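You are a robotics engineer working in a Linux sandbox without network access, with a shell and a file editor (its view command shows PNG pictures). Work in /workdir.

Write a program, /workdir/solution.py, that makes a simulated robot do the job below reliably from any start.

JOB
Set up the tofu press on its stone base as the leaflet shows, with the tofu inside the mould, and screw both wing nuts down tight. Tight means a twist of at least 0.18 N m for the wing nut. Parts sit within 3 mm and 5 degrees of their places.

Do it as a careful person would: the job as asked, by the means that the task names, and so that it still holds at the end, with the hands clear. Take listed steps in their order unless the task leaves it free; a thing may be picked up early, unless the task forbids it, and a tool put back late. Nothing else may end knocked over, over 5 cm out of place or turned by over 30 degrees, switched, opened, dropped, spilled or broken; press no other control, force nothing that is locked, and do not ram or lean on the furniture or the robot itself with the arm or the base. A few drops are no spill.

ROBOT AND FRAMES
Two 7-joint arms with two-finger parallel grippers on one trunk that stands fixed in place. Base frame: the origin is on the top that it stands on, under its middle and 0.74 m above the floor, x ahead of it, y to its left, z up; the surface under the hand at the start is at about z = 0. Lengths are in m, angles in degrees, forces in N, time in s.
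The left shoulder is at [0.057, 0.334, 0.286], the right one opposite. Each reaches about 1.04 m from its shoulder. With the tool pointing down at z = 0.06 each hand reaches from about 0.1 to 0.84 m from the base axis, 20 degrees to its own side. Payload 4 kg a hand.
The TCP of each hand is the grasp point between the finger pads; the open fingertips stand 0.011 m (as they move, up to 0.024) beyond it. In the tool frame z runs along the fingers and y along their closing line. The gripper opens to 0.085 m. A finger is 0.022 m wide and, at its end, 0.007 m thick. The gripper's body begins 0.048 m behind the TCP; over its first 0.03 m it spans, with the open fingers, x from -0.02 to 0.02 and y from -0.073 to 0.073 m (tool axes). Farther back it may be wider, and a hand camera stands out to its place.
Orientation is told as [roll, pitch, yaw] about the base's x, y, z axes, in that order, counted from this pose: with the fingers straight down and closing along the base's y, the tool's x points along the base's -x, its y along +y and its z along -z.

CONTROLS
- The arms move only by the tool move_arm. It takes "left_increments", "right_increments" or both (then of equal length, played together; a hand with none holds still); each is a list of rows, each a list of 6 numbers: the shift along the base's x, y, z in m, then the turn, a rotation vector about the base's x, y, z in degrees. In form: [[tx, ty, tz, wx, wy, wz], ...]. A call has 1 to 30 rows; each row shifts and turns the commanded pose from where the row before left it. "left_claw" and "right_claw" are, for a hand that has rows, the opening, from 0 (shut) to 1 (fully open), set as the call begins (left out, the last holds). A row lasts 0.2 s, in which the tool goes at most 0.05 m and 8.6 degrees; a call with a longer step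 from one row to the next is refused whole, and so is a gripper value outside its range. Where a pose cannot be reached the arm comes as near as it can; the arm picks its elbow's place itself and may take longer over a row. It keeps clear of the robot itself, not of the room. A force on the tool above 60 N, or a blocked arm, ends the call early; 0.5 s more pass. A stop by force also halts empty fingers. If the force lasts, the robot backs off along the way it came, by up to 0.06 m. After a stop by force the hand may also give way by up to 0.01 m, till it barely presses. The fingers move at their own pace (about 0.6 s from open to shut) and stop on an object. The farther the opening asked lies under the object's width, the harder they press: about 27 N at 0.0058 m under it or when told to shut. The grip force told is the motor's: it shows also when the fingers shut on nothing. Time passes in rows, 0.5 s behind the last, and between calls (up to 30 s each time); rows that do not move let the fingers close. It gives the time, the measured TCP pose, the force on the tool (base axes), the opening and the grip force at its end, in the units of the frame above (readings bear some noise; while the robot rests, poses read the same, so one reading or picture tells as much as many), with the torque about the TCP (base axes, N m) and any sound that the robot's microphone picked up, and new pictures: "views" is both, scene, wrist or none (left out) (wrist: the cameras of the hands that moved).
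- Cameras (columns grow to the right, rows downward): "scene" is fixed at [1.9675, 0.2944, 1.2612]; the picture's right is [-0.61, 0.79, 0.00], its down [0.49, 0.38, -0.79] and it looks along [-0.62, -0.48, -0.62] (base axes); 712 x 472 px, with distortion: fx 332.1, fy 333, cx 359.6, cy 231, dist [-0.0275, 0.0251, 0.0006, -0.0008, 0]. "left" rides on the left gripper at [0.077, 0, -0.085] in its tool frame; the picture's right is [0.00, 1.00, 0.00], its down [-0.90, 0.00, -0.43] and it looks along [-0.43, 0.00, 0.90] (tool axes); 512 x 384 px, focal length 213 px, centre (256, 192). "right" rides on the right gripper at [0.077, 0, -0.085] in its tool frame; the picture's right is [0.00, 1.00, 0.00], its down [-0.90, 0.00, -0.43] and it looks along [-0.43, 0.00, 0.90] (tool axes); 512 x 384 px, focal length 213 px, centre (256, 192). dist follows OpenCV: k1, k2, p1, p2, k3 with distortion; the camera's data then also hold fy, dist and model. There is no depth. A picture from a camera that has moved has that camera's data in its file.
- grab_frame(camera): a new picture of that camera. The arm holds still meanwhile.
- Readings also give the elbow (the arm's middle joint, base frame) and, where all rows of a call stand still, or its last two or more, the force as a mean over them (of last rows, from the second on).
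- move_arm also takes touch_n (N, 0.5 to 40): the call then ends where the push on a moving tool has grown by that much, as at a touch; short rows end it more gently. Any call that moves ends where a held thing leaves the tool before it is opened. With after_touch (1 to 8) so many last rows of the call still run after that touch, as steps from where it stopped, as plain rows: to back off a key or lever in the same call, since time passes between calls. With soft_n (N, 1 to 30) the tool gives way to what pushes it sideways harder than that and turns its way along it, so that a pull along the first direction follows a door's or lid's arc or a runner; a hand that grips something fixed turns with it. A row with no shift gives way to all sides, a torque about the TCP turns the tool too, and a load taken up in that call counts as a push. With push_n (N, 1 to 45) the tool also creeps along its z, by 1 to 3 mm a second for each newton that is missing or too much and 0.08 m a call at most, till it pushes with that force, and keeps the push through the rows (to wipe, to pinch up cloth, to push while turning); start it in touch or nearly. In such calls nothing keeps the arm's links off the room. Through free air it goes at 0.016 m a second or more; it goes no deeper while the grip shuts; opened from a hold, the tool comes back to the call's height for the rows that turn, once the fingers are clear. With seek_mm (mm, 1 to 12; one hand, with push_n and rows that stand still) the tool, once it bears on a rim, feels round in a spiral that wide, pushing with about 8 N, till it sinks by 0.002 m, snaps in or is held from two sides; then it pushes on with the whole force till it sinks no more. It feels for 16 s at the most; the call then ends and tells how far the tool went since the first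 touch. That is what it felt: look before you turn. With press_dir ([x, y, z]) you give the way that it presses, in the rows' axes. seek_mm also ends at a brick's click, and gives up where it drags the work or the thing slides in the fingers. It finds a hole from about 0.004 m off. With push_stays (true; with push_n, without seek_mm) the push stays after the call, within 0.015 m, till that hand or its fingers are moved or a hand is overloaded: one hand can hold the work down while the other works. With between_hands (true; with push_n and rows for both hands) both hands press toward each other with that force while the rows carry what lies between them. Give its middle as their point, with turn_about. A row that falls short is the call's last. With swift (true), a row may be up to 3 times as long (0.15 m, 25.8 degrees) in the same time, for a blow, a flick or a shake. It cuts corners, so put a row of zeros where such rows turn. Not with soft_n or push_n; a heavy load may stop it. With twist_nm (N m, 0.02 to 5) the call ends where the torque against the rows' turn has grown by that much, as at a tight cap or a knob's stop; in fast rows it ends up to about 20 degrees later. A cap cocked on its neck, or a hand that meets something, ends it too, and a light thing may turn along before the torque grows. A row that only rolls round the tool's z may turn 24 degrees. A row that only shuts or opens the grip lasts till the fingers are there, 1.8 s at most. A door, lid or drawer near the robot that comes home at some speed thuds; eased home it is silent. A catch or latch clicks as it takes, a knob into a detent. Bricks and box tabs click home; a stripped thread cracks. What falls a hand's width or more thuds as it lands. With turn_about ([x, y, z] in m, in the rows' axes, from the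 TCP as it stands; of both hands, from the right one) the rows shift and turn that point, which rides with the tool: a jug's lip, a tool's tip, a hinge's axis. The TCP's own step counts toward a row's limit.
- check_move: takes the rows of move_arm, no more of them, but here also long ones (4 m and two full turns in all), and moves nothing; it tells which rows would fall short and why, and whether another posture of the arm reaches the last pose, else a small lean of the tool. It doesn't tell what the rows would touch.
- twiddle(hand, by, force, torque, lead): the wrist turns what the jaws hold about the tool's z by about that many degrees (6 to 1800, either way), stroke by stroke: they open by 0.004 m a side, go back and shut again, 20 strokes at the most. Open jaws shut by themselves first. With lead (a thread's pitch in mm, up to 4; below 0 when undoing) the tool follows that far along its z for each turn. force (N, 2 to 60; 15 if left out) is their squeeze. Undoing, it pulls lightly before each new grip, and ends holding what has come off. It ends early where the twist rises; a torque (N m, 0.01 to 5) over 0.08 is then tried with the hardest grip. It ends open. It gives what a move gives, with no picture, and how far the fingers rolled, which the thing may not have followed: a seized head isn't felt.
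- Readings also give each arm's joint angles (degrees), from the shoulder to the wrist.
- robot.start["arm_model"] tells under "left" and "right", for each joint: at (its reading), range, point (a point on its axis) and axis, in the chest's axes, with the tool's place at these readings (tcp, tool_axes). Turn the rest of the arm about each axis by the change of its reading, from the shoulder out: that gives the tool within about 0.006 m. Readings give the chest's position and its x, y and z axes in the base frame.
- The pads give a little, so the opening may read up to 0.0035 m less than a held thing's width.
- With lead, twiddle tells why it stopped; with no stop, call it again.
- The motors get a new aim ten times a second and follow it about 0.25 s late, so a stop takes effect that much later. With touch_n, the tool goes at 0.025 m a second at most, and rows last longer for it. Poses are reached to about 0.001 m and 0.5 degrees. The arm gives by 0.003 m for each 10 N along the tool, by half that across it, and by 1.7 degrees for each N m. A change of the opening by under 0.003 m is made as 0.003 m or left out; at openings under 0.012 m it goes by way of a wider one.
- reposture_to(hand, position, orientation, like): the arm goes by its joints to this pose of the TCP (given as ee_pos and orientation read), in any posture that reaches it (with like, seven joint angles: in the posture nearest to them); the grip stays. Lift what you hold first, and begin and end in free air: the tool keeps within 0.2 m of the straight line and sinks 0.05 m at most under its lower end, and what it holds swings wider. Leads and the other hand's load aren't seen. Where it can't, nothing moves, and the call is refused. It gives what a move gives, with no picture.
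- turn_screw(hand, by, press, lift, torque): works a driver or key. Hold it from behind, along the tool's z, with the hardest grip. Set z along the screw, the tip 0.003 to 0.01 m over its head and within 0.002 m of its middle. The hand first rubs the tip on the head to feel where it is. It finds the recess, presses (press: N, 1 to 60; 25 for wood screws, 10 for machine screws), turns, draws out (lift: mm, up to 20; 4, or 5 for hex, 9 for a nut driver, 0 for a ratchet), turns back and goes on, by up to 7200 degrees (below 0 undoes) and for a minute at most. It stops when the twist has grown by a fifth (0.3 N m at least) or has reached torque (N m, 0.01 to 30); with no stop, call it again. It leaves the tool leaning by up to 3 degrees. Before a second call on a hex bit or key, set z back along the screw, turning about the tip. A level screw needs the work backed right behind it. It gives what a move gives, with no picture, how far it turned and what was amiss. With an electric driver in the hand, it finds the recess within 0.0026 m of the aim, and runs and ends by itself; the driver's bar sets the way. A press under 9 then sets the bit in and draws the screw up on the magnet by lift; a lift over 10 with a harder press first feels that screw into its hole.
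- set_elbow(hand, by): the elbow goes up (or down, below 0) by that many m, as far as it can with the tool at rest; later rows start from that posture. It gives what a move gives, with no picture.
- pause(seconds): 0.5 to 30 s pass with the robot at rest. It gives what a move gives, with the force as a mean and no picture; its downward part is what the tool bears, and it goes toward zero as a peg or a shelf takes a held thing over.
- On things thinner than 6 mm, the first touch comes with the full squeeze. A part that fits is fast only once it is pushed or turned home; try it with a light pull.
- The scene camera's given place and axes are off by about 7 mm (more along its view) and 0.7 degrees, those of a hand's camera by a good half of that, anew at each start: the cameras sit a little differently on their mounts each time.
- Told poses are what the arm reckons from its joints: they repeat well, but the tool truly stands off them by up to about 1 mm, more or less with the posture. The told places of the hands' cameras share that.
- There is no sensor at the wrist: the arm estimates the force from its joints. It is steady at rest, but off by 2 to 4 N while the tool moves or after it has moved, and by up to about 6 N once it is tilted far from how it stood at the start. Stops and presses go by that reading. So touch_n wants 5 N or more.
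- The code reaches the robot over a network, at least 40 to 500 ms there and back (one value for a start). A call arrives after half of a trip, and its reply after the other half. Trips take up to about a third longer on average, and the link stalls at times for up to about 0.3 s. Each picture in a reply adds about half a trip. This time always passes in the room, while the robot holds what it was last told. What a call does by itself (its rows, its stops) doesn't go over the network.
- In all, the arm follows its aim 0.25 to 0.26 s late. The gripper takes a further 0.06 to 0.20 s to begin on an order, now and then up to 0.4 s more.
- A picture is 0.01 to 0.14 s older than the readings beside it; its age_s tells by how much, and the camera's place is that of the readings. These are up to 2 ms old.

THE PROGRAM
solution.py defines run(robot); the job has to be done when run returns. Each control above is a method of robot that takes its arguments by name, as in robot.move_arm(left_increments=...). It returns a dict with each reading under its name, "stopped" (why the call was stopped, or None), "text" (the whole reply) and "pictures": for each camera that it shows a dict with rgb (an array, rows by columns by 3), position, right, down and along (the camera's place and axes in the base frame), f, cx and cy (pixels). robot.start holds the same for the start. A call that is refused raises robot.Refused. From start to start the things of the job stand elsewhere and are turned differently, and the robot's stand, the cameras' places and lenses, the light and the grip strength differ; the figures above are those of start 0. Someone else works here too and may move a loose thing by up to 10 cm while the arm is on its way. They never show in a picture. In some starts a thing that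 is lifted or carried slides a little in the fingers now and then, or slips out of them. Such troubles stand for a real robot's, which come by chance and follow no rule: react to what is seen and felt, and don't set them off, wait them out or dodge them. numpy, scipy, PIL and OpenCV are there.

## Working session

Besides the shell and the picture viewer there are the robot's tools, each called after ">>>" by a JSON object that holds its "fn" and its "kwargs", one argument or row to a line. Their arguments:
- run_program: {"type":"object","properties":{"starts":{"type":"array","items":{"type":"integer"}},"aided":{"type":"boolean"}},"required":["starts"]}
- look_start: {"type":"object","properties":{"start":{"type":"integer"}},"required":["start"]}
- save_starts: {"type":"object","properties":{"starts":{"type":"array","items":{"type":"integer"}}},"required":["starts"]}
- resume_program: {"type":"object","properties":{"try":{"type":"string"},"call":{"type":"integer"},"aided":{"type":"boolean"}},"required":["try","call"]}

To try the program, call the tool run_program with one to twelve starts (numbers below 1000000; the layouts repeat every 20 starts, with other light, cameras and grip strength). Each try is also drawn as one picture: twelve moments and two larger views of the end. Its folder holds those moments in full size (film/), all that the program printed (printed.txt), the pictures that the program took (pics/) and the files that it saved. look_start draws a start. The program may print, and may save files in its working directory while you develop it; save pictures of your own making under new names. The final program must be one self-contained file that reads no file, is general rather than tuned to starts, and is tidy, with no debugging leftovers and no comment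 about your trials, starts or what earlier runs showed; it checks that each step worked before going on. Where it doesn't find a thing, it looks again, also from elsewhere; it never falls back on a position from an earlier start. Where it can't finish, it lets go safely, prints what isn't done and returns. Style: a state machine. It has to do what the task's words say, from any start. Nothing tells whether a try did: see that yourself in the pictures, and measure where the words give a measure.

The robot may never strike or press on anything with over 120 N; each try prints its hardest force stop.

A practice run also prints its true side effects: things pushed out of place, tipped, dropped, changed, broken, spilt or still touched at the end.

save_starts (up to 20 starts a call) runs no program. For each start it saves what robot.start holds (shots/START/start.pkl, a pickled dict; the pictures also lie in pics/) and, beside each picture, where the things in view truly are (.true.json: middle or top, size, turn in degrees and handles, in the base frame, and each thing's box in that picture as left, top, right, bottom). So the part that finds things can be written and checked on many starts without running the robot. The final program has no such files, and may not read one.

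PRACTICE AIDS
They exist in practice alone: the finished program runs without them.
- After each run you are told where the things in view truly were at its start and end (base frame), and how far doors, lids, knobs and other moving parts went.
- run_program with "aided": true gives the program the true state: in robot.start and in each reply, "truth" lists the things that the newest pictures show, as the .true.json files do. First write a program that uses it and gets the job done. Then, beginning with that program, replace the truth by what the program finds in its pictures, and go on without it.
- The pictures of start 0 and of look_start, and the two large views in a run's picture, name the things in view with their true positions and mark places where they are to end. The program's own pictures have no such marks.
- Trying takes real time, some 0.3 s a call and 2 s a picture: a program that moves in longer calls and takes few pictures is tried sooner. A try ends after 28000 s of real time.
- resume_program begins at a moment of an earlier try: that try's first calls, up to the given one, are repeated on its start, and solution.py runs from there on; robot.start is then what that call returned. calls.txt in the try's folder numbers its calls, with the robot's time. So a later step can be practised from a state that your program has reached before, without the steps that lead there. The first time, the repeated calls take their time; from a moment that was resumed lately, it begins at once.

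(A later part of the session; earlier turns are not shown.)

```bash
cd /workdir && ls && ls src dev && wc -l src/*.py
```

```text
X
build.sh
dev
n
pics
runs
s
shots
solution.py
src
start0
v
dev:
dbg.py
ex1.py
ex2.py
ex3.py
ex4.py
ex5.py
ex_common.py
lay.py
lib.py
m1.py
m2.pkl
m2.py
m3.py
m4.py
m5.py
m6.py
meas.py
pics.py
q.py
rec.py
res.py
show.py
src_v1
t1.pkl
t1.py
t2.py
t3.py
t4.py
t5.py
x1.py
x2.py
x3.py

src:
a_geom.py
b_models.py
c_vision.py
d_search.py
e_arm.py
f_bench.py
g_parts.py
h_pilot.py
i_job.py
  182 src/a_geom.py
  126 src/b_models.py
  192 src/c_vision.py
   71 src/d_search.py
  149 src/e_arm.py
  121 src/f_bench.py
  114 src/g_parts.py
  150 src/h_pilot.py
  387 src/i_job.py
 1492 total
```

```bash
cd /workdir && cat src/a_geom.py src/b_models.py
```

```text
from collections import namedtuple
from functools import cache
from itertools import islice, product

import cv2
import numpy as np
from scipy.spatial import ConvexHull, cKDTree
from scipy.spatial.transform import Rotation

MM = 0.001
X, Y, Z = np.eye(3)


# ---------------------------------------------------------------- rigid poses

def pose(position=(0, 0, 0), rotation=None):
    T = np.eye(4)
    T[:3, 3] = position
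    if rotation is not None:
        T[:3, :3] = rotation
    return T


def turn(axis, degrees):
    return Rotation.from_rotvec(np.asarray(axis, float) * degrees, degrees=True).as_matrix()


def flat_pose(x, y, z, yaw=0.0):
    return pose((x, y, z), turn(Z, yaw))


def inverse(T):
    return np.linalg.inv(T)


def apply(T, points):
    return np.asarray(points, float) @ T[:3, :3].T + T[:3, 3]


def shifted(T, shift):
    return pose(T[:3, 3] + shift, T[:3, :3])


def twisted(T, twist):
    """T moved by a shift and a rotation vector (radians) about its own origin, both in the outer axes."""
    return pose(T[:3, 3] + twist[:3], Rotation.from_rotvec(twist[3:]).as_matrix() @ T[:3, :3])


def twist_between(A, B):
    return np.r_[B[:3, 3] - A[:3, 3], Rotation.from_matrix(B[:3, :3] @ A[:3, :3].T).as_rotvec()]


def gap(A, B):
    """Distance in metres and angle in degrees between two poses."""
    twist = twist_between(A, B)
    return np.linalg.norm(twist[:3]), np.degrees(np.linalg.norm(twist[3:]))


def heading(vector):
    return np.degrees(np.arctan2(vector[1], vector[0]))


def wrap(degrees, period=360.0):
    return (degrees + period / 2) % period - period / 2


def unit(vector):
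    return vector / np.linalg.norm(vector, axis=-1, keepdims=True)


# ---------------------------------------------------------------- solid models (sizes in mm)

class Solid:
    """A convex piece: its corners, bounding planes and edges with their two face normals."""

    def __init__(self, corners):
        self.corners = np.array(corners, float) * MM
        hull = ConvexHull(self.corners)
        _, first = np.unique(hull.equations.round(6), axis=0, return_index=True)
        self.planes = hull.equations[first]
        self.centre = self.corners.mean(0)
        self.radius = np.linalg.norm(self.corners - self.centre, axis=1).max()
        self.edges = []
        for face, neighbours in enumerate(hull.neighbors):
            for other in neighbours[neighbours > face]:
                a, b = hull.equations[face, :3], hull.equations[other, :3]
                if a @ b < 0.99999:
                    ends = np.intersect1d(hull.simplices[face], hull.simplices[other])
                    self.edges.append((*self.corners[ends], a, b))

    def depth(self, points):
        """How far points lie inside (below 0 outside)."""
        return -(points @ self.planes[:, :3].T + self.planes[:, 3]).max(1)

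    def blocks(self, eye, points, margin):
        """Whether the solid, grown by margin, cuts the lines of sight from eye to points."""
        outside = self.planes[:, :3] @ eye + self.planes[:, 3] - margin
        rate = (points - eye) @ self.planes[:, :3].T
        rate[np.abs(rate) < 1e-12] = 1e-12
        crossing = -outside / rate
        enter = np.where(rate < 0, crossing, 0).max(1)
        leave = np.where(rate > 0, crossing, 1).min(1)
        return np.maximum(enter, 0) < np.minimum(leave, 1)


def box(xs, ys, zs):
    return Solid([(x, y, z) for x in xs for y in ys for z in zs])


def span(size, middle=0.0):
    return middle - size / 2, middle + size / 2


def circle(diameter, x=0.0, y=0.0, sides=24):
    angles = np.arange(sides) * 2 * np.pi / sides
    return np.c_[x + diameter / 2 * np.cos(angles), y + diameter / 2 * np.sin(angles)]


def cylinder(diameter, zs, x=0.0, y=0.0):
    return Solid([(*point, z) for point in circle(diameter, x, y) for z in zs])


def plate(outline, ys):
    return Solid([(x, y, z) for x, z in outline for y in ys])


class Shape:
    """A union of solids, with points along its real edges (or an outline's). Holes are (diameter, x, z, facing)."""

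    def __init__(self, solids, holes=(), spacing=3.0, outline=None):
        self.solids = solids
        self.corners = np.vstack([solid.corners for solid in solids])
        self.centre = (self.corners.min(0) + self.corners.max(0)) / 2
        self.radius = np.linalg.norm(self.corners - self.centre, axis=1).max()
        self.core = np.vstack([solid.centre + share * (solid.corners[::1 + len(solid.corners) // 16] - solid.centre)
                               for solid in solids for share in (0.4, 0.7)])
        edges = outline.edges if outline else [edge for solid in solids for edge in solid.edges]
        samples = self._sample(edges, spacing)
        samples = samples[self._is_crease(samples)]
        rims = []
        for diameter, x, z, facing in holes:
            ring = np.c_[circle(diameter, x, sides=16), np.full(16, z)] * MM
            rims += [(a, b, Z * facing, np.zeros(3)) for a, b in zip(ring, np.roll(ring, 1, 0))]
        if rims:
            samples = np.vstack([samples, self._sample(rims, spacing)])
        self.points, self.tangents, self.face_a, self.face_b = np.hsplit(samples, 4)
        self.rounded = (self.face_a * self.face_b).sum(1) > 0.95

    @staticmethod
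    def _sample(edges, spacing):
        rows = []
        for start, end, face_a, face_b in edges:
            count = max(1, round(np.linalg.norm(end - start) / (spacing * MM)))
            for share in (np.arange(count) + 0.5) / count:
                rows.append(np.r_[start + share * (end - start), unit(end - start), face_a, face_b])
        return np.array(rows)

    def _is_crease(self, samples):
        """False where the union is flat across the edge of one of its pieces, or buries it."""
        points, tangents, face_a, _ = np.hsplit(samples, 4)
        across = np.cross(tangents, face_a)
        filled = sum(self.depth(points + 0.05 * MM * (np.cos(angle) * face_a + np.sin(angle) * across)) > 0
                     for angle in np.radians(np.arange(2.5, 360, 5)))
        return (filled != 36) & (filled < 70)

    def depth(self, points):
        return np.max([solid.depth(points) for solid in self.solids], axis=0)


def blocked(solids, eye, points, margin):
    """Whether any of the solids hides the points from the eye."""
    hidden = np.zeros(len(points), bool)
    rays = points - eye
    lengths = (rays * rays).sum(1)
    for solid in solids:
        to_centre = solid.centre - eye
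        share = np.clip(rays @ to_centre / lengths, 0, 1)
        miss = to_centre @ to_centre - 2 * share * (rays @ to_centre) + share ** 2 * lengths
        near = np.flatnonzero((miss < (solid.radius + 2 * abs(margin)) ** 2) & ~hidden)
        if len(near):
            hidden[near] = solid.blocks(eye, points[near], margin)
    return hidden


# ---------------------------------------------------------------- the things of the job
# Each model has its origin under its middle, x along its length and z up as it is used.

SIGNS = (-1, 1)
STUD_X, STUD_TOP, SHOULDER, BAR_TOP, PITCH = 104, 153, 121, 135, 1.25
RECESS_FLOOR, PLATE_TOP, SLAT_TOP = 22, 8, 16
TRAY_FLOOR, TRAY_RIM = 5, 13
NUT_SPAN, NUT_ROLL = 43.8, 18
WING = [(7, 3), (14.5, 5.8), (21.8, 13.5), (21.6, 19.5), (19, 23), (12.5, 22), (7, 12.5)]


def model_base():
    solids = [box(span(250), span(150), (0, RECESS_FLOOR))]
    for end in SIGNS:
        solids += [box((85.5 * end, 125 * end), span(150), (RECESS_FLOOR, 28)),
                   cylinder(20, (28, 29.5), STUD_X * end),
                   cylinder(14, (28, SHOULDER), STUD_X * end),
                   cylinder(8, (SHOULDER, STUD_TOP), STUD_X * end)]
        solids += [box((8.5 * end, 85.5 * end), (57.5 * side, 75 * side), (RECESS_FLOOR, 28)) for side in SIGNS]
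    return Shape(solids, spacing=4)


def model_drain():
    solids = [box(span(168), span(112), (0, PLATE_TOP))]
    solids += [box(span(79), (40 * side, 53.7 * side), (PLATE_TOP, 28)) for side in SIGNS]
    solids += [box((75.2 * end, 83 * end), span(84), (PLATE_TOP, 20)) for end in SIGNS]
    solids += [box(span(11, 14.5 * slat), span(56), (PLATE_TOP, SLAT_TOP)) for slat in range(-3, 4)]
    return Shape(solids, spacing=4)


def model_lapped_board(length, slot, whole, slotted):
    """A mould board: whole and slotted are the heights of its plain and its slotted half."""
    solids = [box(span(length), span(10), whole), box(span(2 * slot[0]), span(10), slotted)]
    return Shape(solids + [box((slot[1] * end, length / 2 * end), span(10), slotted) for end in SIGNS])


@cache
def model_tofu(width=52):
    return Shape([box(span(93.4), span(width - 0.6), (0, 35.5))])


def model_nut():
    hub = Solid([(*point, z) for diameter, z in ((17.6, 0), (15.5, 13)) for point in circle(diameter)])
    wings = [plate([(x * side, z) for x, z in WING], span(3)) for side in SIGNS]
    return Shape([hub] + wings, holes=[(8.4, 0, 13, 1), (8.4, 0, 0, -1)], spacing=1.5)


def model_tray():
    solids = [box(span(260), span(320), (0, TRAY_FLOOR))]
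    for side in SIGNS:
        solids += [box((122 * side, 130 * side), span(320), (TRAY_FLOOR, TRAY_RIM)),
                   box(span(244), (152 * side, 160 * side), (TRAY_FLOOR, TRAY_RIM))]
    return Shape(solids, spacing=6, outline=box(span(260), span(320), (0, TRAY_RIM)))


def model_leaflet():
    profile = ((-97, 0), (-91, 0), (58, 265), (52, 265))
    return Shape([Solid([(x, y, z) for x in span(420) for y, z in profile])], spacing=8)


MODELS = {
    "base": model_base,
    "drain board": model_drain,
    "tofu": model_tofu,
    "long board": lambda: model_lapped_board(148, (49.2, 60.8), (0, 30), (30, 60)),
    "short board": lambda: model_lapped_board(106, (28.3, 39.7), (30.5, 60), (0, 30.5)),
    "pressing board": lambda: Shape([box(span(97), span(55), (0, 10)), cylinder(15, (10, 37))]),
    "block": lambda: Shape([cylinder(42, (0, 36))], holes=[(17, 0, 36, 1), (17, 0, 0, -1)]),
    "crossbar": lambda: Shape([box(span(236), span(28), (0, 14))],
                              holes=[(9.2, STUD_X * end, z, up) for end in SIGNS for z, up in ((14, 1), (0, -1))]),
    "wing nut": model_nut,
    "tray": model_tray,
    "leaflet": model_leaflet,
    "rack": lambda: Shape([box(span(64), span(28), (0, 12))], spacing=6),
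    "trestle": lambda: Shape([box(span(12), span(48), (0, 8))], spacing=6),
    "surroundings": lambda: Shape([box(span(900), span(400), (0, 80))], spacing=30),
}


@cache
def model(kind):
    return MODELS[kind]()


class Thing:
    def __init__(self, kind, place=None, shape=None):
        self.kind = kind
        self.shape = shape or model(kind)
        self.pose = place

    @property
    def centre(self):
        return apply(self.pose, self.shape.centre)


# ---------------------------------------------------------------- the hand, in its tool frame

FULL_OPENING = 85
TOOL_DOWN = np.diag([-1.0, 1.0, -1.0])
CAMERA_TILT = 25.47
CAMERA = pose((0.077, 0, -0.085), turn(Y, -CAMERA_TILT) @ turn(Z, 90))


def finger_reach(opening):
    """How far the fingertips stand beyond the TCP (mm): they swing forward on their links as they close."""
    return np.sqrt(57.5 ** 2 - (opening / 2 - 5.5) ** 2) - 33


@cache
def hand_model(opening):
    """Camera, wrist, palm, links and fingers at an opening in whole mm."""
    tip, half = finger_reach(opening), opening / 2
    swing = (tip - 11) / 13.5
    profiles = [(22, [(half, tip), (half + 7, tip), (half + 7, tip - 38), (half, tip - 38)]),
                (14, [(half + 4, tip - 3), (half + 11, tip - 6), (half + 14, tip - 40), (half + 4, tip - 40)]),
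                (39, [(half + 2, tip - 41), (half + 9, tip - 38), (half + 14, tip - 44), (20, -82), (8, -78)]),
                (27, [(half + 8, tip - 44), (half + 30, tip - 46), (69 - 7 * swing, 24 * swing - 88), (31, -90)])]
    solids = [box((30, 105), span(56), (-135, -72)),
              Solid([(*point, z) for point in circle(120, sides=8) for z in (-150, -370)]),
              box(span(76), span(84), (-150, -76)),
              box(span(32), span(84), (-78, -50))]
    solids += [Solid([(x, y * side, z) for x in span(width) for y, z in profile])
               for width, profile in profiles for side in SIGNS]
    return Shape(solids, spacing=6)
```

```bash
cd /workdir && cat src/c_vision.py
```

```text
# ---------------------------------------------------------------- pictures and the edges in them

class View:
    """A picture from a hand's camera. error is the small twist by which the hand stood off its told pose."""

    def __init__(self, picture, arm):
        self.arm = arm
        self.hand_shape = hand_model(round(arm.opening))
        self.image = cv2.GaussianBlur(np.float32(picture["rgb"]) / 110, (0, 0), 0.6)
        self.focal = picture["f"]
        self.middle = np.array([picture["cx"], picture["cy"]]) - 0.5
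        axes = Rotation.from_matrix(np.c_[picture["right"], picture["down"], picture["along"]]).as_matrix()
        self.told = pose(picture["position"], axes) @ inverse(CAMERA)
        self.error = np.zeros(6)

    @property
    def hand(self):
        return twisted(self.told, self.error)

    @property
    def camera(self):
        return self.hand @ self.arm.mount

    def project(self, points):
        local = apply(inverse(self.camera), points)
        local[:, 2] = np.maximum(local[:, 2], MM)
        return local[:, :2] / local[:, 2:] * self.focal + self.middle, local

    def sample(self, pixels, interpolation=cv2.INTER_LINEAR):
        flat = np.float32(pixels).reshape(len(pixels), -1, 2)
        colours = cv2.remap(self.image, flat, None, interpolation, borderMode=cv2.BORDER_REPLICATE)
        return colours.reshape(*pixels.shape[:-1], 3)

    def in_sight(self, points, others):
        """Which points lie in the picture, hidden neither by the hand nor by the other things."""
        pixels, local = self.project(points)
        height, width = self.image.shape[:2]
        seen = (local[:, 2] > 0.02) & (pixels > 3).all(1) & (pixels < (width - 4, height - 4)).all(1)
        eye = self.camera[:3, 3]
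        covers = [(self.hand_shape.solids[2:], self.hand, self.arm.outline_margin)]
        for solids, place, margin in covers + [(other.shape.solids, other.pose, -0.3 * MM) for other in others]:
            back = inverse(place)
            seen[seen] = ~blocked(solids, apply(back, eye), apply(back, points[seen]), margin)
        return seen

    def unexplained(self, things):
        """A picture that is 0 where the hand or one of the things shows, and 1 elsewhere."""
        mask = np.pad(np.ones(np.array(self.image.shape[:2]) - 2, np.float32), 1)
        solids = [(solid, self.hand) for solid in self.hand_shape.solids[2:]]
        for solid, place in solids + [(solid, thing.pose) for thing in things for solid in thing.shape.solids]:
            pixels, local = self.project(apply(place, solid.corners))
            if local[:, 2].max() > 0.02:
                cv2.fillConvexPoly(mask, cv2.convexHull(np.int32(pixels.clip(-9000, 9000))), 0)
        return cv2.erode(mask, np.ones((4, 4)))

    def facing_edges(self, shape, place):
        """Indices of the model's edge points that face the camera and that it does not hide itself."""
        eye = apply(inverse(place), self.camera[:3, 3])
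        a, b = (((eye - shape.points) * face).sum(1) > 0 for face in (shape.face_a, shape.face_b))
        facing = np.flatnonzero(np.where(shape.rounded, a != b, a | b))
        return facing[~blocked(shape.solids, eye, shape.points[facing], -0.1 * MM)]

    def visible_edges(self, thing, scene):
        facing = self.facing_edges(thing.shape, thing.pose)
        others = [other for other in scene if other is not thing]
        return facing[self.in_sight(apply(thing.pose, thing.shape.points[facing]), others)]

    def track(self, thing, chosen, reach):
        """Looks for the picture's edge up to reach pixels to either side of the chosen model points."""
        points = apply(thing.pose, thing.shape.points[chosen])
        pixels, local = self.project(points)
        along = unit(self.project(points + 0.1 * MM * thing.shape.tangents[chosen] @ thing.pose[:3, :3].T)[0] - pixels)
        across = along[:, ::-1] * (-1, 1)
        steps = np.arange(-reach - 1, reach + 1.01, 0.5)
        grid = (pixels[:, None, None] + steps[:, None, None] * across[:, None, None]
                + np.arange(-1.5, 2)[:, None] * along[:, None, None])
        patch = self.sample(grid, cv2.INTER_CUBIC)
        profile = patch.mean(2)
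        slope = np.linalg.norm(profile[:, 2:] - profile[:, :-2], axis=2)
        before, here, after = slope[:, :-2], slope[:, 1:-1], slope[:, 2:]
        steps = steps[2:-2]
        lengthwise = np.linalg.norm(patch[:, 2:-2, -1] - patch[:, 2:-2, 0], axis=2) / 3
        strength = (here > before) * (here >= after) * np.maximum(here - 1.5 * lengthwise, 0)
        merit = np.sqrt(strength) * np.exp(-(steps / reach) ** 2)
        best = np.arange(len(points)), merit.argmax(1)
        bend = np.minimum(before[best] - 2 * here[best] + after[best], -1e-6)
        offset = steps[best[1]] + np.clip((before[best] - after[best]) / bend, -1, 1) / 4
        gradient = np.c_[across, -(across * local[:, :2]).sum(1) / local[:, 2]] * self.focal / local[:, 2:]
        return Edges(points, pixels, along, offset, strength[best], gradient @ self.camera[:3, :3].T)


Edges = namedtuple("Edges", "points pixels along offset strength gradient")


def crowded(tracks):
    """Per track, the edge points that have a parallel neighbour too near to be told apart from it."""
    pixels, along = np.vstack([edges.pixels for edges in tracks]), np.vstack([edges.along for edges in tracks])
    a, b = cKDTree(pixels).query_pairs(4.5, output_type="ndarray").T
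    apart = np.abs(((pixels[b] - pixels[a]) * along[a, ::-1] * (-1, 1)).sum(1))
    close = (np.abs((along[a] * along[b]).sum(1)) > 0.95) & (apart > 0.5) & (apart < 2.6)
    marked = np.zeros(len(pixels), bool)
    marked[a[close]] = marked[b[close]] = True
    return np.split(marked, np.cumsum([len(edges.pixels) for edges in tracks])[:-1])


def support(views, thing, scene):
    """The share of a thing's visible edges that the pictures bear out. It is low if little of it can be seen."""
    hits, facing = [], 0
    for view in views:
        facing += len(view.facing_edges(thing.shape, thing.pose))
        chosen = view.visible_edges(thing, scene)
        if len(chosen):
            edges = view.track(thing, chosen, 3)
            hits += list(np.clip(edges.strength / 0.08, 0, 1) * np.exp(-edges.offset ** 4))
    return sum(hits) / max(len(hits), 0.5 * facing / len(views), 1)


def tint(views, thing, scene):
    """A thing's redness, yellowness and brightness at points all over it, against the grey of the stone."""
    colours = [np.zeros((0, 3))]
    for view in views:
        points = apply(thing.pose, thing.shape.core)
        points = points[view.in_sight(points, [other for other in scene if other is not thing])]
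        if len(points):
            colours.append(view.sample(view.project(points)[0]) / view.arm.grey)
    red, green, blue = np.vstack(colours).T + 0.01
    return np.log(red / green), np.log(green / blue), green


# ---------------------------------------------------------------- fitting models to edges

class Body:
    """Things that move as one in a fit. The first is expected at a pose, give or take mm and degrees in axes."""

    def __init__(self, things, mm, degrees, expected=None, axes=np.eye(3)):
        self.things = things
        self.expected = things[0].pose if expected is None else expected
        self.stiffness = stiffness(mm, degrees, axes)

    def move(self, twist):
        origin = pose(self.things[0].pose[:3, 3])
        change = twisted(origin, twist) @ inverse(origin)
        for thing in self.things:
            thing.pose = change @ thing.pose


def stiffness(mm, degrees, axes=np.eye(3)):
    spread = np.r_[np.ones(3) * mm * MM, np.radians(np.ones(3) * degrees)]
    turned = np.kron(np.eye(2), axes)
    return turned @ np.diag(spread ** -2) @ turned.T


def fit(views, bodies, scene, reaches=(4, 3, 3, 2, 2), view_play=(0.3, 0.03), calibrate=None):
    """Moves the bodies, the views' errors and, to calibrate it, an arm's camera mount till models and edges agree."""
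    unknowns = [*bodies, *views, calibrate]
    slot = {id(unknown): np.arange(6) + 6 * number for number, unknown in enumerate(unknowns)}
    members = [(body, thing) for body in bodies for thing in body.things]
    for round_, reach in enumerate(reaches):
        if round_ in (0, len(reaches) // 2):
            chosen = {(view, thing): view.visible_edges(thing, scene) for view in views for _, thing in members}
        normal, pull = np.zeros((6 * len(unknowns),) * 2), np.zeros(6 * len(unknowns))

        def hold(unknown, spring, stretch):
            normal[np.ix_(slot[id(unknown)], slot[id(unknown)])] += spring
            pull[slot[id(unknown)]] += spring @ stretch

        for view in views:
            shown = [(body, thing) for body, thing in members if len(chosen[view, thing])]
            tracks = [view.track(thing, chosen[view, thing], reach) for _, thing in shown]
            for (body, _), edges, unclear in zip(shown, tracks, crowded(tracks) if tracks else []):
                weight = (np.minimum(edges.strength / 0.25, 1) ** 2 * np.where(unclear, 0.1, 1)
                          / (1 + (edges.offset / (0.35 * reach)) ** 2) ** 2)
                about = [np.c_[edges.gradient, np.cross(edges.points - origin[:3, 3], edges.gradient)]
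                         for origin in (body.things[0].pose, view.hand, view.camera)]
                to_hand = np.kron(np.eye(2), view.hand[:3, :3]) * (view.arm is calibrate)
                jacobian = np.c_[about[0], -about[1], -about[2] @ to_hand]
                columns = np.r_[slot[id(body)], slot[id(view)], slot[id(calibrate)]]
                normal[np.ix_(columns, columns)] += jacobian.T @ (jacobian * weight[:, None])
                pull[columns] += jacobian.T @ (weight * edges.offset)
            hold(view, stiffness(*view_play), -view.error)
        for body in bodies:
            hold(body, body.stiffness, twist_between(body.things[0].pose, body.expected))
        hold(calibrate, stiffness(5, 0.5), twist_between(calibrate.mount if calibrate else CAMERA, CAMERA))
        step = np.linalg.solve(normal, pull)
        for body in bodies:
            body.move(step[slot[id(body)]])
        for view in views:
            view.error = view.error + step[slot[id(view)]]
        if calibrate:
            calibrate.mount = twisted(calibrate.mount, step[slot[id(calibrate)]])
```

```bash
cd /workdir && cat src/d_search.py src/e_arm.py src/f_bench.py
```

```text
# ---------------------------------------------------------------- searching pictures for a thing

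class Plan:
    """A view redrawn from above on level planes around a spot, as maps of edge direction (in doubled angles)."""

    def __init__(self, view, spot, half_cells, cell, known):
        self.view, self.spot, self.half_cells, self.cell = view, spot, half_cells, cell
        self.image = np.dstack([np.sqrt(view.image + 0.05), view.unexplained(known)])
        self.maps = {}

    def picture(self, height):
        to_camera = inverse(self.view.camera)
        corner = np.r_[self.spot - self.half_cells * self.cell, height]
        lens = np.array([[self.view.focal, 0, self.view.middle[0]], [0, self.view.focal, self.view.middle[1]], Z])
        homography = lens @ np.c_[to_camera[:3, :2] * self.cell, apply(to_camera, corner)]
        return cv2.warpPerspective(self.image, homography, (2 * self.half_cells + 1,) * 2,
                                   flags=cv2.INTER_LINEAR | cv2.WARP_INVERSE_MAP, borderMode=cv2.BORDER_REPLICATE)

    def edges(self, height):
        if height not in self.maps:
            picture = self.picture(height)
            dx, dy = (cv2.Sobel(picture, cv2.CV_32F, *order)[..., :3] / 8 for order in ((1, 0), (0, 1)))
            doubled = np.array([(dy * dy - dx * dx).sum(2), -2 * (dx * dy).sum(2)])
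            size = np.hypot(*doubled) + 1e-9
            doubled *= picture[..., 3] / (np.sqrt(size) * (np.sqrt(size) + 0.06))
            self.maps[height] = [cv2.GaussianBlur(layer, (0, 0), 0.7) - 0.7 * cv2.GaussianBlur(layer, (0, 0), 3)
                                 for layer in doubled]
        return self.maps[height]


def search(views, shape, poses, reach, count=1, known=()):
    """Slides each of the poses by up to reach along x and y. Returns the count that fit the views' edges best."""
    spot = poses[0][:2, 3]
    finest = min(np.linalg.norm(view.camera[:3, 3] - poses[0][:3, 3]) / view.focal for view in views)
    cell = max(0.8 * finest, shape.radius / 55)
    slide = int(reach / cell)
    margin = int((2.2 * shape.radius + 0.02) / cell) if shape.radius < 0.05 else int(1.4 * shape.radius / cell)
    plans = [Plan(view, spot, slide + margin, cell, known) for view in views]
    scores = np.array([sum(slide_score(plan, shape, place, slide) for plan in plans) for place in poses])
    best = scores.max(0)
    found = []
    for _ in range(count):
        row, column = np.unravel_index(best.argmax(), best.shape)
        shift = np.array([column - slide, row - slide, 0]) * cell
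        found.append(shifted(poses[scores[:, row, column].argmax()], shift))
        cv2.circle(best, (int(column), int(row)), int(0.016 / cell), -1e6, -1)
    return found


def slide_score(plan, shape, place, slide):
    """How well the model's edges lie on the plan's edges, for each shift of up to slide cells."""
    eye = plan.view.camera[:3, 3]
    facing = plan.view.facing_edges(shape, place)
    facing = facing[np.abs(shape.tangents[facing] @ place[2, :3]) < 0.98]
    facing = facing[np.linspace(0, len(facing) - 1, min(len(facing), 120)).astype(int)]
    rays = apply(place, shape.points[facing]) - eye
    tangents = shape.tangents[facing] @ place[:3, :3].T
    angles = 2 * np.arctan2(*(tangents - rays * (tangents[:, 2] / rays[:, 2])[:, None])[:, 1::-1].T)
    layer = np.clip(plan.cell * (eye[2] - place[2, 3]) / (slide * plan.cell + MM), 4 * MM, 0.05)
    heights = np.round((rays[:, 2] + eye[2]) / layer) * layer
    spots = eye[:2] + rays[:, :2] * ((heights - eye[2]) / rays[:, 2])[:, None]
    corners = np.round((spots - plan.spot) / plan.cell).astype(int) + plan.half_cells - slide
    size = 2 * slide + 1
    score = np.zeros((size, size), np.float32)
    for (column, row), height, angle in zip(corners, heights, angles):
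        if 0 <= min(column, row) and max(column, row) <= 2 * (plan.half_cells - slide):
            for layer_map, share in zip(plan.edges(round(height, 4)), (np.cos(angle), np.sin(angle))):
                score = cv2.scaleAdd(layer_map[row:row + size, column:column + size], float(share), score)
    return score / max(len(facing), 1)


# ---------------------------------------------------------------- the arms

class Trouble(Exception):
    """A step did not work as it should."""


def hand_rotation(yaw, lean=0.0):
    """Fingers down, the hand leaning away from its camera's side by lean degrees."""
    return turn(Z, yaw) @ turn(Y, lean) @ TOOL_DOWN


def split_yaw(rotation):
    """A hand's rotation as its yaw about the upright and the tilt that goes before it."""
    _, _, z, w = Rotation.from_matrix(rotation @ TOOL_DOWN).as_quat()
    yaw = np.degrees(2 * np.arctan2(z, w))
    return yaw, Rotation.from_matrix(turn(Z, -yaw) @ rotation @ TOOL_DOWN).as_rotvec()


def rows_through(poses):
    twists = [twist_between(a, b) for a, b in zip(poses, poses[1:])]
    return [[*map(float, twist[:3]), *map(float, np.degrees(twist[3:]))] for twist in twists]


class Arm:
    UPPER_ARM, FOREARM, HAND = 0.4208, 0.3143, 0.3095
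    ROWS_PER_CALL = 30

    def __init__(self, robot, name):
        self.robot, self.name = robot, name
        self.side = 1 if name == "left" else -1
        self.shoulder = np.array([0.057, 0.334 * self.side, 0.286])
        self.mount = CAMERA
        self.outline_margin = 8 * MM
        self.grey = np.ones(3)
        self.offsets = [np.zeros(3)]
        self.read(robot.start)

    def read(self, reply):
        def value(key):
            return np.array(reply[f"{self.name}_{key}"], float)
        self.told = value("ee_pos")
        rotation = Rotation.from_euler("xyz", value("orientation"), degrees=True).as_matrix() @ TOOL_DOWN
        self.pose = pose(self.told + np.median(self.offsets, axis=0), rotation)
        self.force, self.moment = value("ft_force"), value("moment")
        self.opening = float(np.clip(value("grip_width") / MM, 0, FULL_OPENING))
        self.squeeze = float(value("grasp_force"))
        *_, forearm_roll, pitch, hand_roll = value("joint angles")
        self.wrist_roll = hand_roll + forearm_roll * np.cos(np.radians(pitch))

    def look(self):
        """Takes a picture. The camera's told place is the steadier reading of where the hand is."""
        view = View(self.robot.grab_frame(camera=self.name)["pictures"][self.name], self)
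        self.offsets = self.offsets[-8:] + [view.told[:3, 3] - self.told]
        self.pose = view.told
        return view

    def play(self, rows, opening=None, **options):
        """Runs rows, in as many calls as they need. Returns why they were cut short, or None."""
        if opening is not None:
            options[f"{self.name}_claw"] = float(np.clip(opening / FULL_OPENING, 0, 1))
        for first in range(0, len(rows), self.ROWS_PER_CALL):
            options[f"{self.name}_increments"] = rows[first:first + self.ROWS_PER_CALL]
            reply = self.robot.move_arm(**options)
            self.read(reply)
            if reply["stopped"]:
                return reply["stopped"]
        return None

    def set_opening(self, opening):
        self.play([[0.0] * 6], opening)

    def easy_yaw(self, place):
        """The yaw at which the wrist is in the middle of its travel: the camera faces away from the shoulder."""
        return heading(place[:3, 3] - self.shoulder) + 180 * self.side

    def wrist_strain(self, place):
        return wrap(split_yaw(place[:3, :3])[0] - self.easy_yaw(place))

    def route(self, waypoints, stride=0.035, swing=7.0, start=None):
        """Poses a row apart from here through the waypoints, turning the way round that the wrist allows."""
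        poses = [self.pose if start is None else start]
        yaw, tilt = split_yaw(poses[0][:3, :3])
        about = self.easy_yaw(poses[0])
        if gap(poses[0], self.pose)[1] < 5:
            about -= self.side * self.wrist_roll
        yaw = about + wrap(yaw - about)
        for goal in waypoints:
            origin, goal_tilt = poses[-1][:3, 3], split_yaw(goal[:3, :3])[1]
            spin = self.easy_yaw(goal) + self.wrist_strain(goal) - yaw
            if gap(poses[-1], goal)[1] < 20:
                spin = wrap(spin)
            angle = abs(spin) + np.degrees(np.linalg.norm(goal_tilt - tilt))
            count = max(1, int(np.ceil(max(np.linalg.norm(goal[:3, 3] - origin) / stride, angle / swing))))
            for share in np.arange(1, count + 1) / count:
                leaning = Rotation.from_rotvec(tilt + share * (goal_tilt - tilt)).as_matrix()
                poses.append(pose(origin + share * (goal[:3, 3] - origin),
                                  turn(Z, yaw + share * spin) @ leaning @ TOOL_DOWN))
            yaw, tilt = yaw + spin, goal_tilt
        return poses

    def slack(self, place):
        """How many degrees the joints stay short of their ends at a pose of the hand, with the elbow up."""
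        axis = place[:3, 2]
        wrist = place[:3, 3] - self.HAND * axis - self.shoulder
        distance = np.linalg.norm(wrist)
        bend = (distance ** 2 - self.UPPER_ARM ** 2 - self.FOREARM ** 2) / (2 * self.UPPER_ARM * self.FOREARM)
        if abs(bend) >= 1:
            return -90.0
        outward = wrist / distance
        along = (distance ** 2 + self.UPPER_ARM ** 2 - self.FOREARM ** 2) / (2 * distance)
        elbow = along * outward + np.sqrt(self.UPPER_ARM ** 2 - along ** 2) * unit(Z - outward * outward[2])
        forearm = unit(wrist - elbow)
        sideways = unit(forearm - axis * (forearm @ axis))
        hinges = unit(np.cross([elbow, forearm], [forearm, axis]))
        cosines = bend, hinges[0] @ hinges[1], forearm @ axis, sideways @ place[:3, 0]
        bend, flip, pitch, roll = np.degrees(np.arccos(np.clip(cosines, -1, 1)))
        return min(2 * (145 - bend), bend - 10, 120 - flip, 117 - pitch, (165 - roll) / 2)

    def can_reach(self, waypoints):
        rows = rows_through(self.route(waypoints, stride=0.4, swing=60))[:self.ROWS_PER_CALL]
        return "fall short" not in self.robot.check_move(**{f"{self.name}_increments": rows})["text"]

    def go(self, *waypoints, opening=None, stride=0.035, swing=7.0):
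        """Moves through free air, and checks that the hand got there."""
        stopped = self.play(rows_through(self.route(waypoints, stride, swing)), opening)
        if stopped and "left the tool" in stopped and len(waypoints) == 1:
            stopped = self.play(rows_through(self.route(waypoints, stride, swing)))
        distance, angle = gap(self.pose, waypoints[-1])
        if stopped or distance > 6 * MM or angle > 3:
            raise Trouble(f"the {self.name} hand did not reach its goal ({stopped or 'out of reach'})")

    def feel(self, goal, touch=6.0, stride=0.004):
        """Moves slowly toward goal. Returns whether it met something on the way."""
        return self.play(rows_through(self.route([goal], stride, 3.0)), touch_n=touch) is not None

    def turn_about_z(self, degrees, twist=None):
        """Turns the hand about the upright. Returns whether that twist (N m) came up against it on the way."""
        count = int(abs(degrees) / 3) + 1
        limit = {"twist_nm": twist} if twist else {}
        return self.play([[0, 0, 0, 0, 0, float(degrees / count)]] * count, **limit) is not None


def viewing_pose(target, yaw, slant, distance):
    """The hand's pose at which its camera looks at target from that distance, slant degrees off the upright."""
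    rotation = hand_rotation(yaw, CAMERA_TILT - slant)
    camera = pose(rotation=rotation) @ CAMERA
    return pose(target - distance * camera[:3, 2] - camera[:3, 3], rotation)


# ---------------------------------------------------------------- what is known of the table

Look = namedtuple("Look", "redness yellowness brightness")
ANY = (-9, 9)
GREY, WOOD = Look((-0.1, 0.12), (-0.15, 0.16), (0.5, 9)), Look((0.12, 0.6), (0.12, 0.7), ANY)
LOOKS = {"base": Look(ANY, ANY, ANY), "tofu": GREY, "leaflet": Look((-0.1, 0.2), (-0.15, 0.24), (0.7, 9)),
         "tray": Look(ANY, ANY, (0, 0.65))}

STANDS = {"long board": [("rack", 0)], "short board": [("rack", 0)], "crossbar": [("trestle", -70), ("trestle", 70)]}
LYING = turn(X, 90)
RESTS = {"wing nut": [LYING @ turn(Z, NUT_ROLL), LYING @ turn(Z, -NUT_ROLL), LYING, np.eye(3)]}


def resting(kind, rotation, spot, ground):
    """The pose at which a thing, turned so, lies on the ground with its middle over the spot."""
    shape = model(kind)
    middle = rotation @ shape.centre
    return pose((spot[0] - middle[0], spot[1] - middle[1], ground - (shape.corners @ rotation[2]).min()), rotation)


def rest_poses(kind, spot, ground, rests=None):
    """Poses over a spot in all the ways that the thing can be turned about the upright."""
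    step = np.clip(np.degrees(4 * MM / model(kind).radius), 2, 12)
    poses = []
    for rest in rests or RESTS.get(kind, [np.eye(3)]):
        upright = abs(rest[2, 2]) > 0.99
        yaws = [0] if upright and kind == "block" else np.arange(0, 180 if upright else 360, step)
        poses += [resting(kind, turn(Z, yaw) @ rest, spot, ground) for yaw in yaws]
    return poses


def levelled(place, height):
    return flat_pose(*place[:2, 3], height, heading(place[:3, 0]))


def looks_right(views, thing, scene):
    redness, yellowness, brightness = tint(views, thing, scene)
    if len(redness) < 5:
        return False
    if thing.kind == "wing nut":
        return np.mean(yellowness - 1.5 * redness > 0.3) > 0.2
    ranges = LOOKS.get(thing.kind, WOOD)
    return all(low < np.median(values) < high for values, (low, high) in zip((redness, yellowness, brightness), ranges))


def borne_out(thing):
    """The support above which a close picture counts as showing the thing. Shiny brass shows few of its edges."""
    return 0.4 if thing.kind == "wing nut" else 0.55


def clearance(shape, place, things):
    """About the least gap between a shape and the things or the table; below 0 where they overlap."""
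    points = apply(place, np.vstack([shape.points, shape.corners]))
    least = points[:, 2].min()
    for thing in things:
        near = points[np.linalg.norm(points - thing.centre, axis=1) < thing.shape.radius + 0.03]
        if len(near):
            theirs = apply(inverse(place) @ thing.pose, thing.shape.points[::1 + len(thing.shape.points) // 900])
            least = min(least, -thing.shape.depth(apply(inverse(thing.pose), near)).max(), -shape.depth(theirs).max())
    return least


class Bench:
    """What has been found: furnishings, loose parts, the press (its base and what sits on it), places to avoid."""

    def __init__(self):
        self.furnishings, self.loose, self.press = [], [], []
        self.keep_out = []

    @property
    def things(self):
        return self.furnishings + self.loose + self.press

    @property
    def base(self):
        return self.press[0]

    def others(self, thing):
        return [other for other in self.things if other is not thing]

    def seated(self, kind):
        """Poses of the parts of a kind that sit on the base, in its frame."""
        return [inverse(self.base.pose) @ part.pose for part in self.press if part.kind == kind]

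    def ground(self, spot):
        for tray in self.furnishings:
            if tray.kind == "tray" and tray.shape.depth(apply(inverse(tray.pose), [[*spot[:2], 2.5 * MM]]))[0] > 0:
                return TRAY_FLOOR * MM
        return 0.0

    def is_free(self, shape, place, margin, ignoring, besides=()):
        things = [thing for thing in [*self.things, *self.keep_out, *besides] if thing is not ignoring]
        return clearance(shape, place, things) > margin * MM

    def detect(self, views, kind, poses, reach, count=4):
        """Searches the views for a thing not yet known. Returns (support, thing) for the likely finds, best first."""
        known = [thing for thing in self.things if thing.kind != "tray"]
        finds = []
        for place in search(views, model(kind), poses, reach, count, known):
            thing = Thing(kind, place)
            fit(views, [Body([thing], (5, 5, 3), (0.5, 0.5, 5))], self.things, view_play=(0.05, 0.005))
            if looks_right(views, thing, self.things):
                finds.append((support(views, thing, self.things), thing))
        return sorted(finds, key=lambda find: -find[0])

    def press_body(self, mm=2.0, degrees=0.5):
        return Body(self.press, (mm, mm, 0.7), (0.08, 0.08, degrees), expected=levelled(self.base.pose, 0))

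    def follow_press(self, views, reach=0.02):
        """Finds the press anew near its last place. Returns whether the views bear it out."""
        swings = np.arange(-2, 3) * 2 if reach < 0.05 else np.arange(-90, 90, 2.5)
        poses = [levelled(self.base.pose, 0) @ flat_pose(0, 0, 0, swing) for swing in swings]
        before = self.base.pose
        self.press_body().move(twist_between(before, search(views, self.base.shape, poses, reach)[0]))
        fit(views, [self.press_body(5, 3)], self.things, reaches=(5, 4, 3, 3, 2, 2))
        if support(views, self.base, self.things) > 0.55:
            return True
        self.press_body().move(twist_between(self.base.pose, before))
        return False
```

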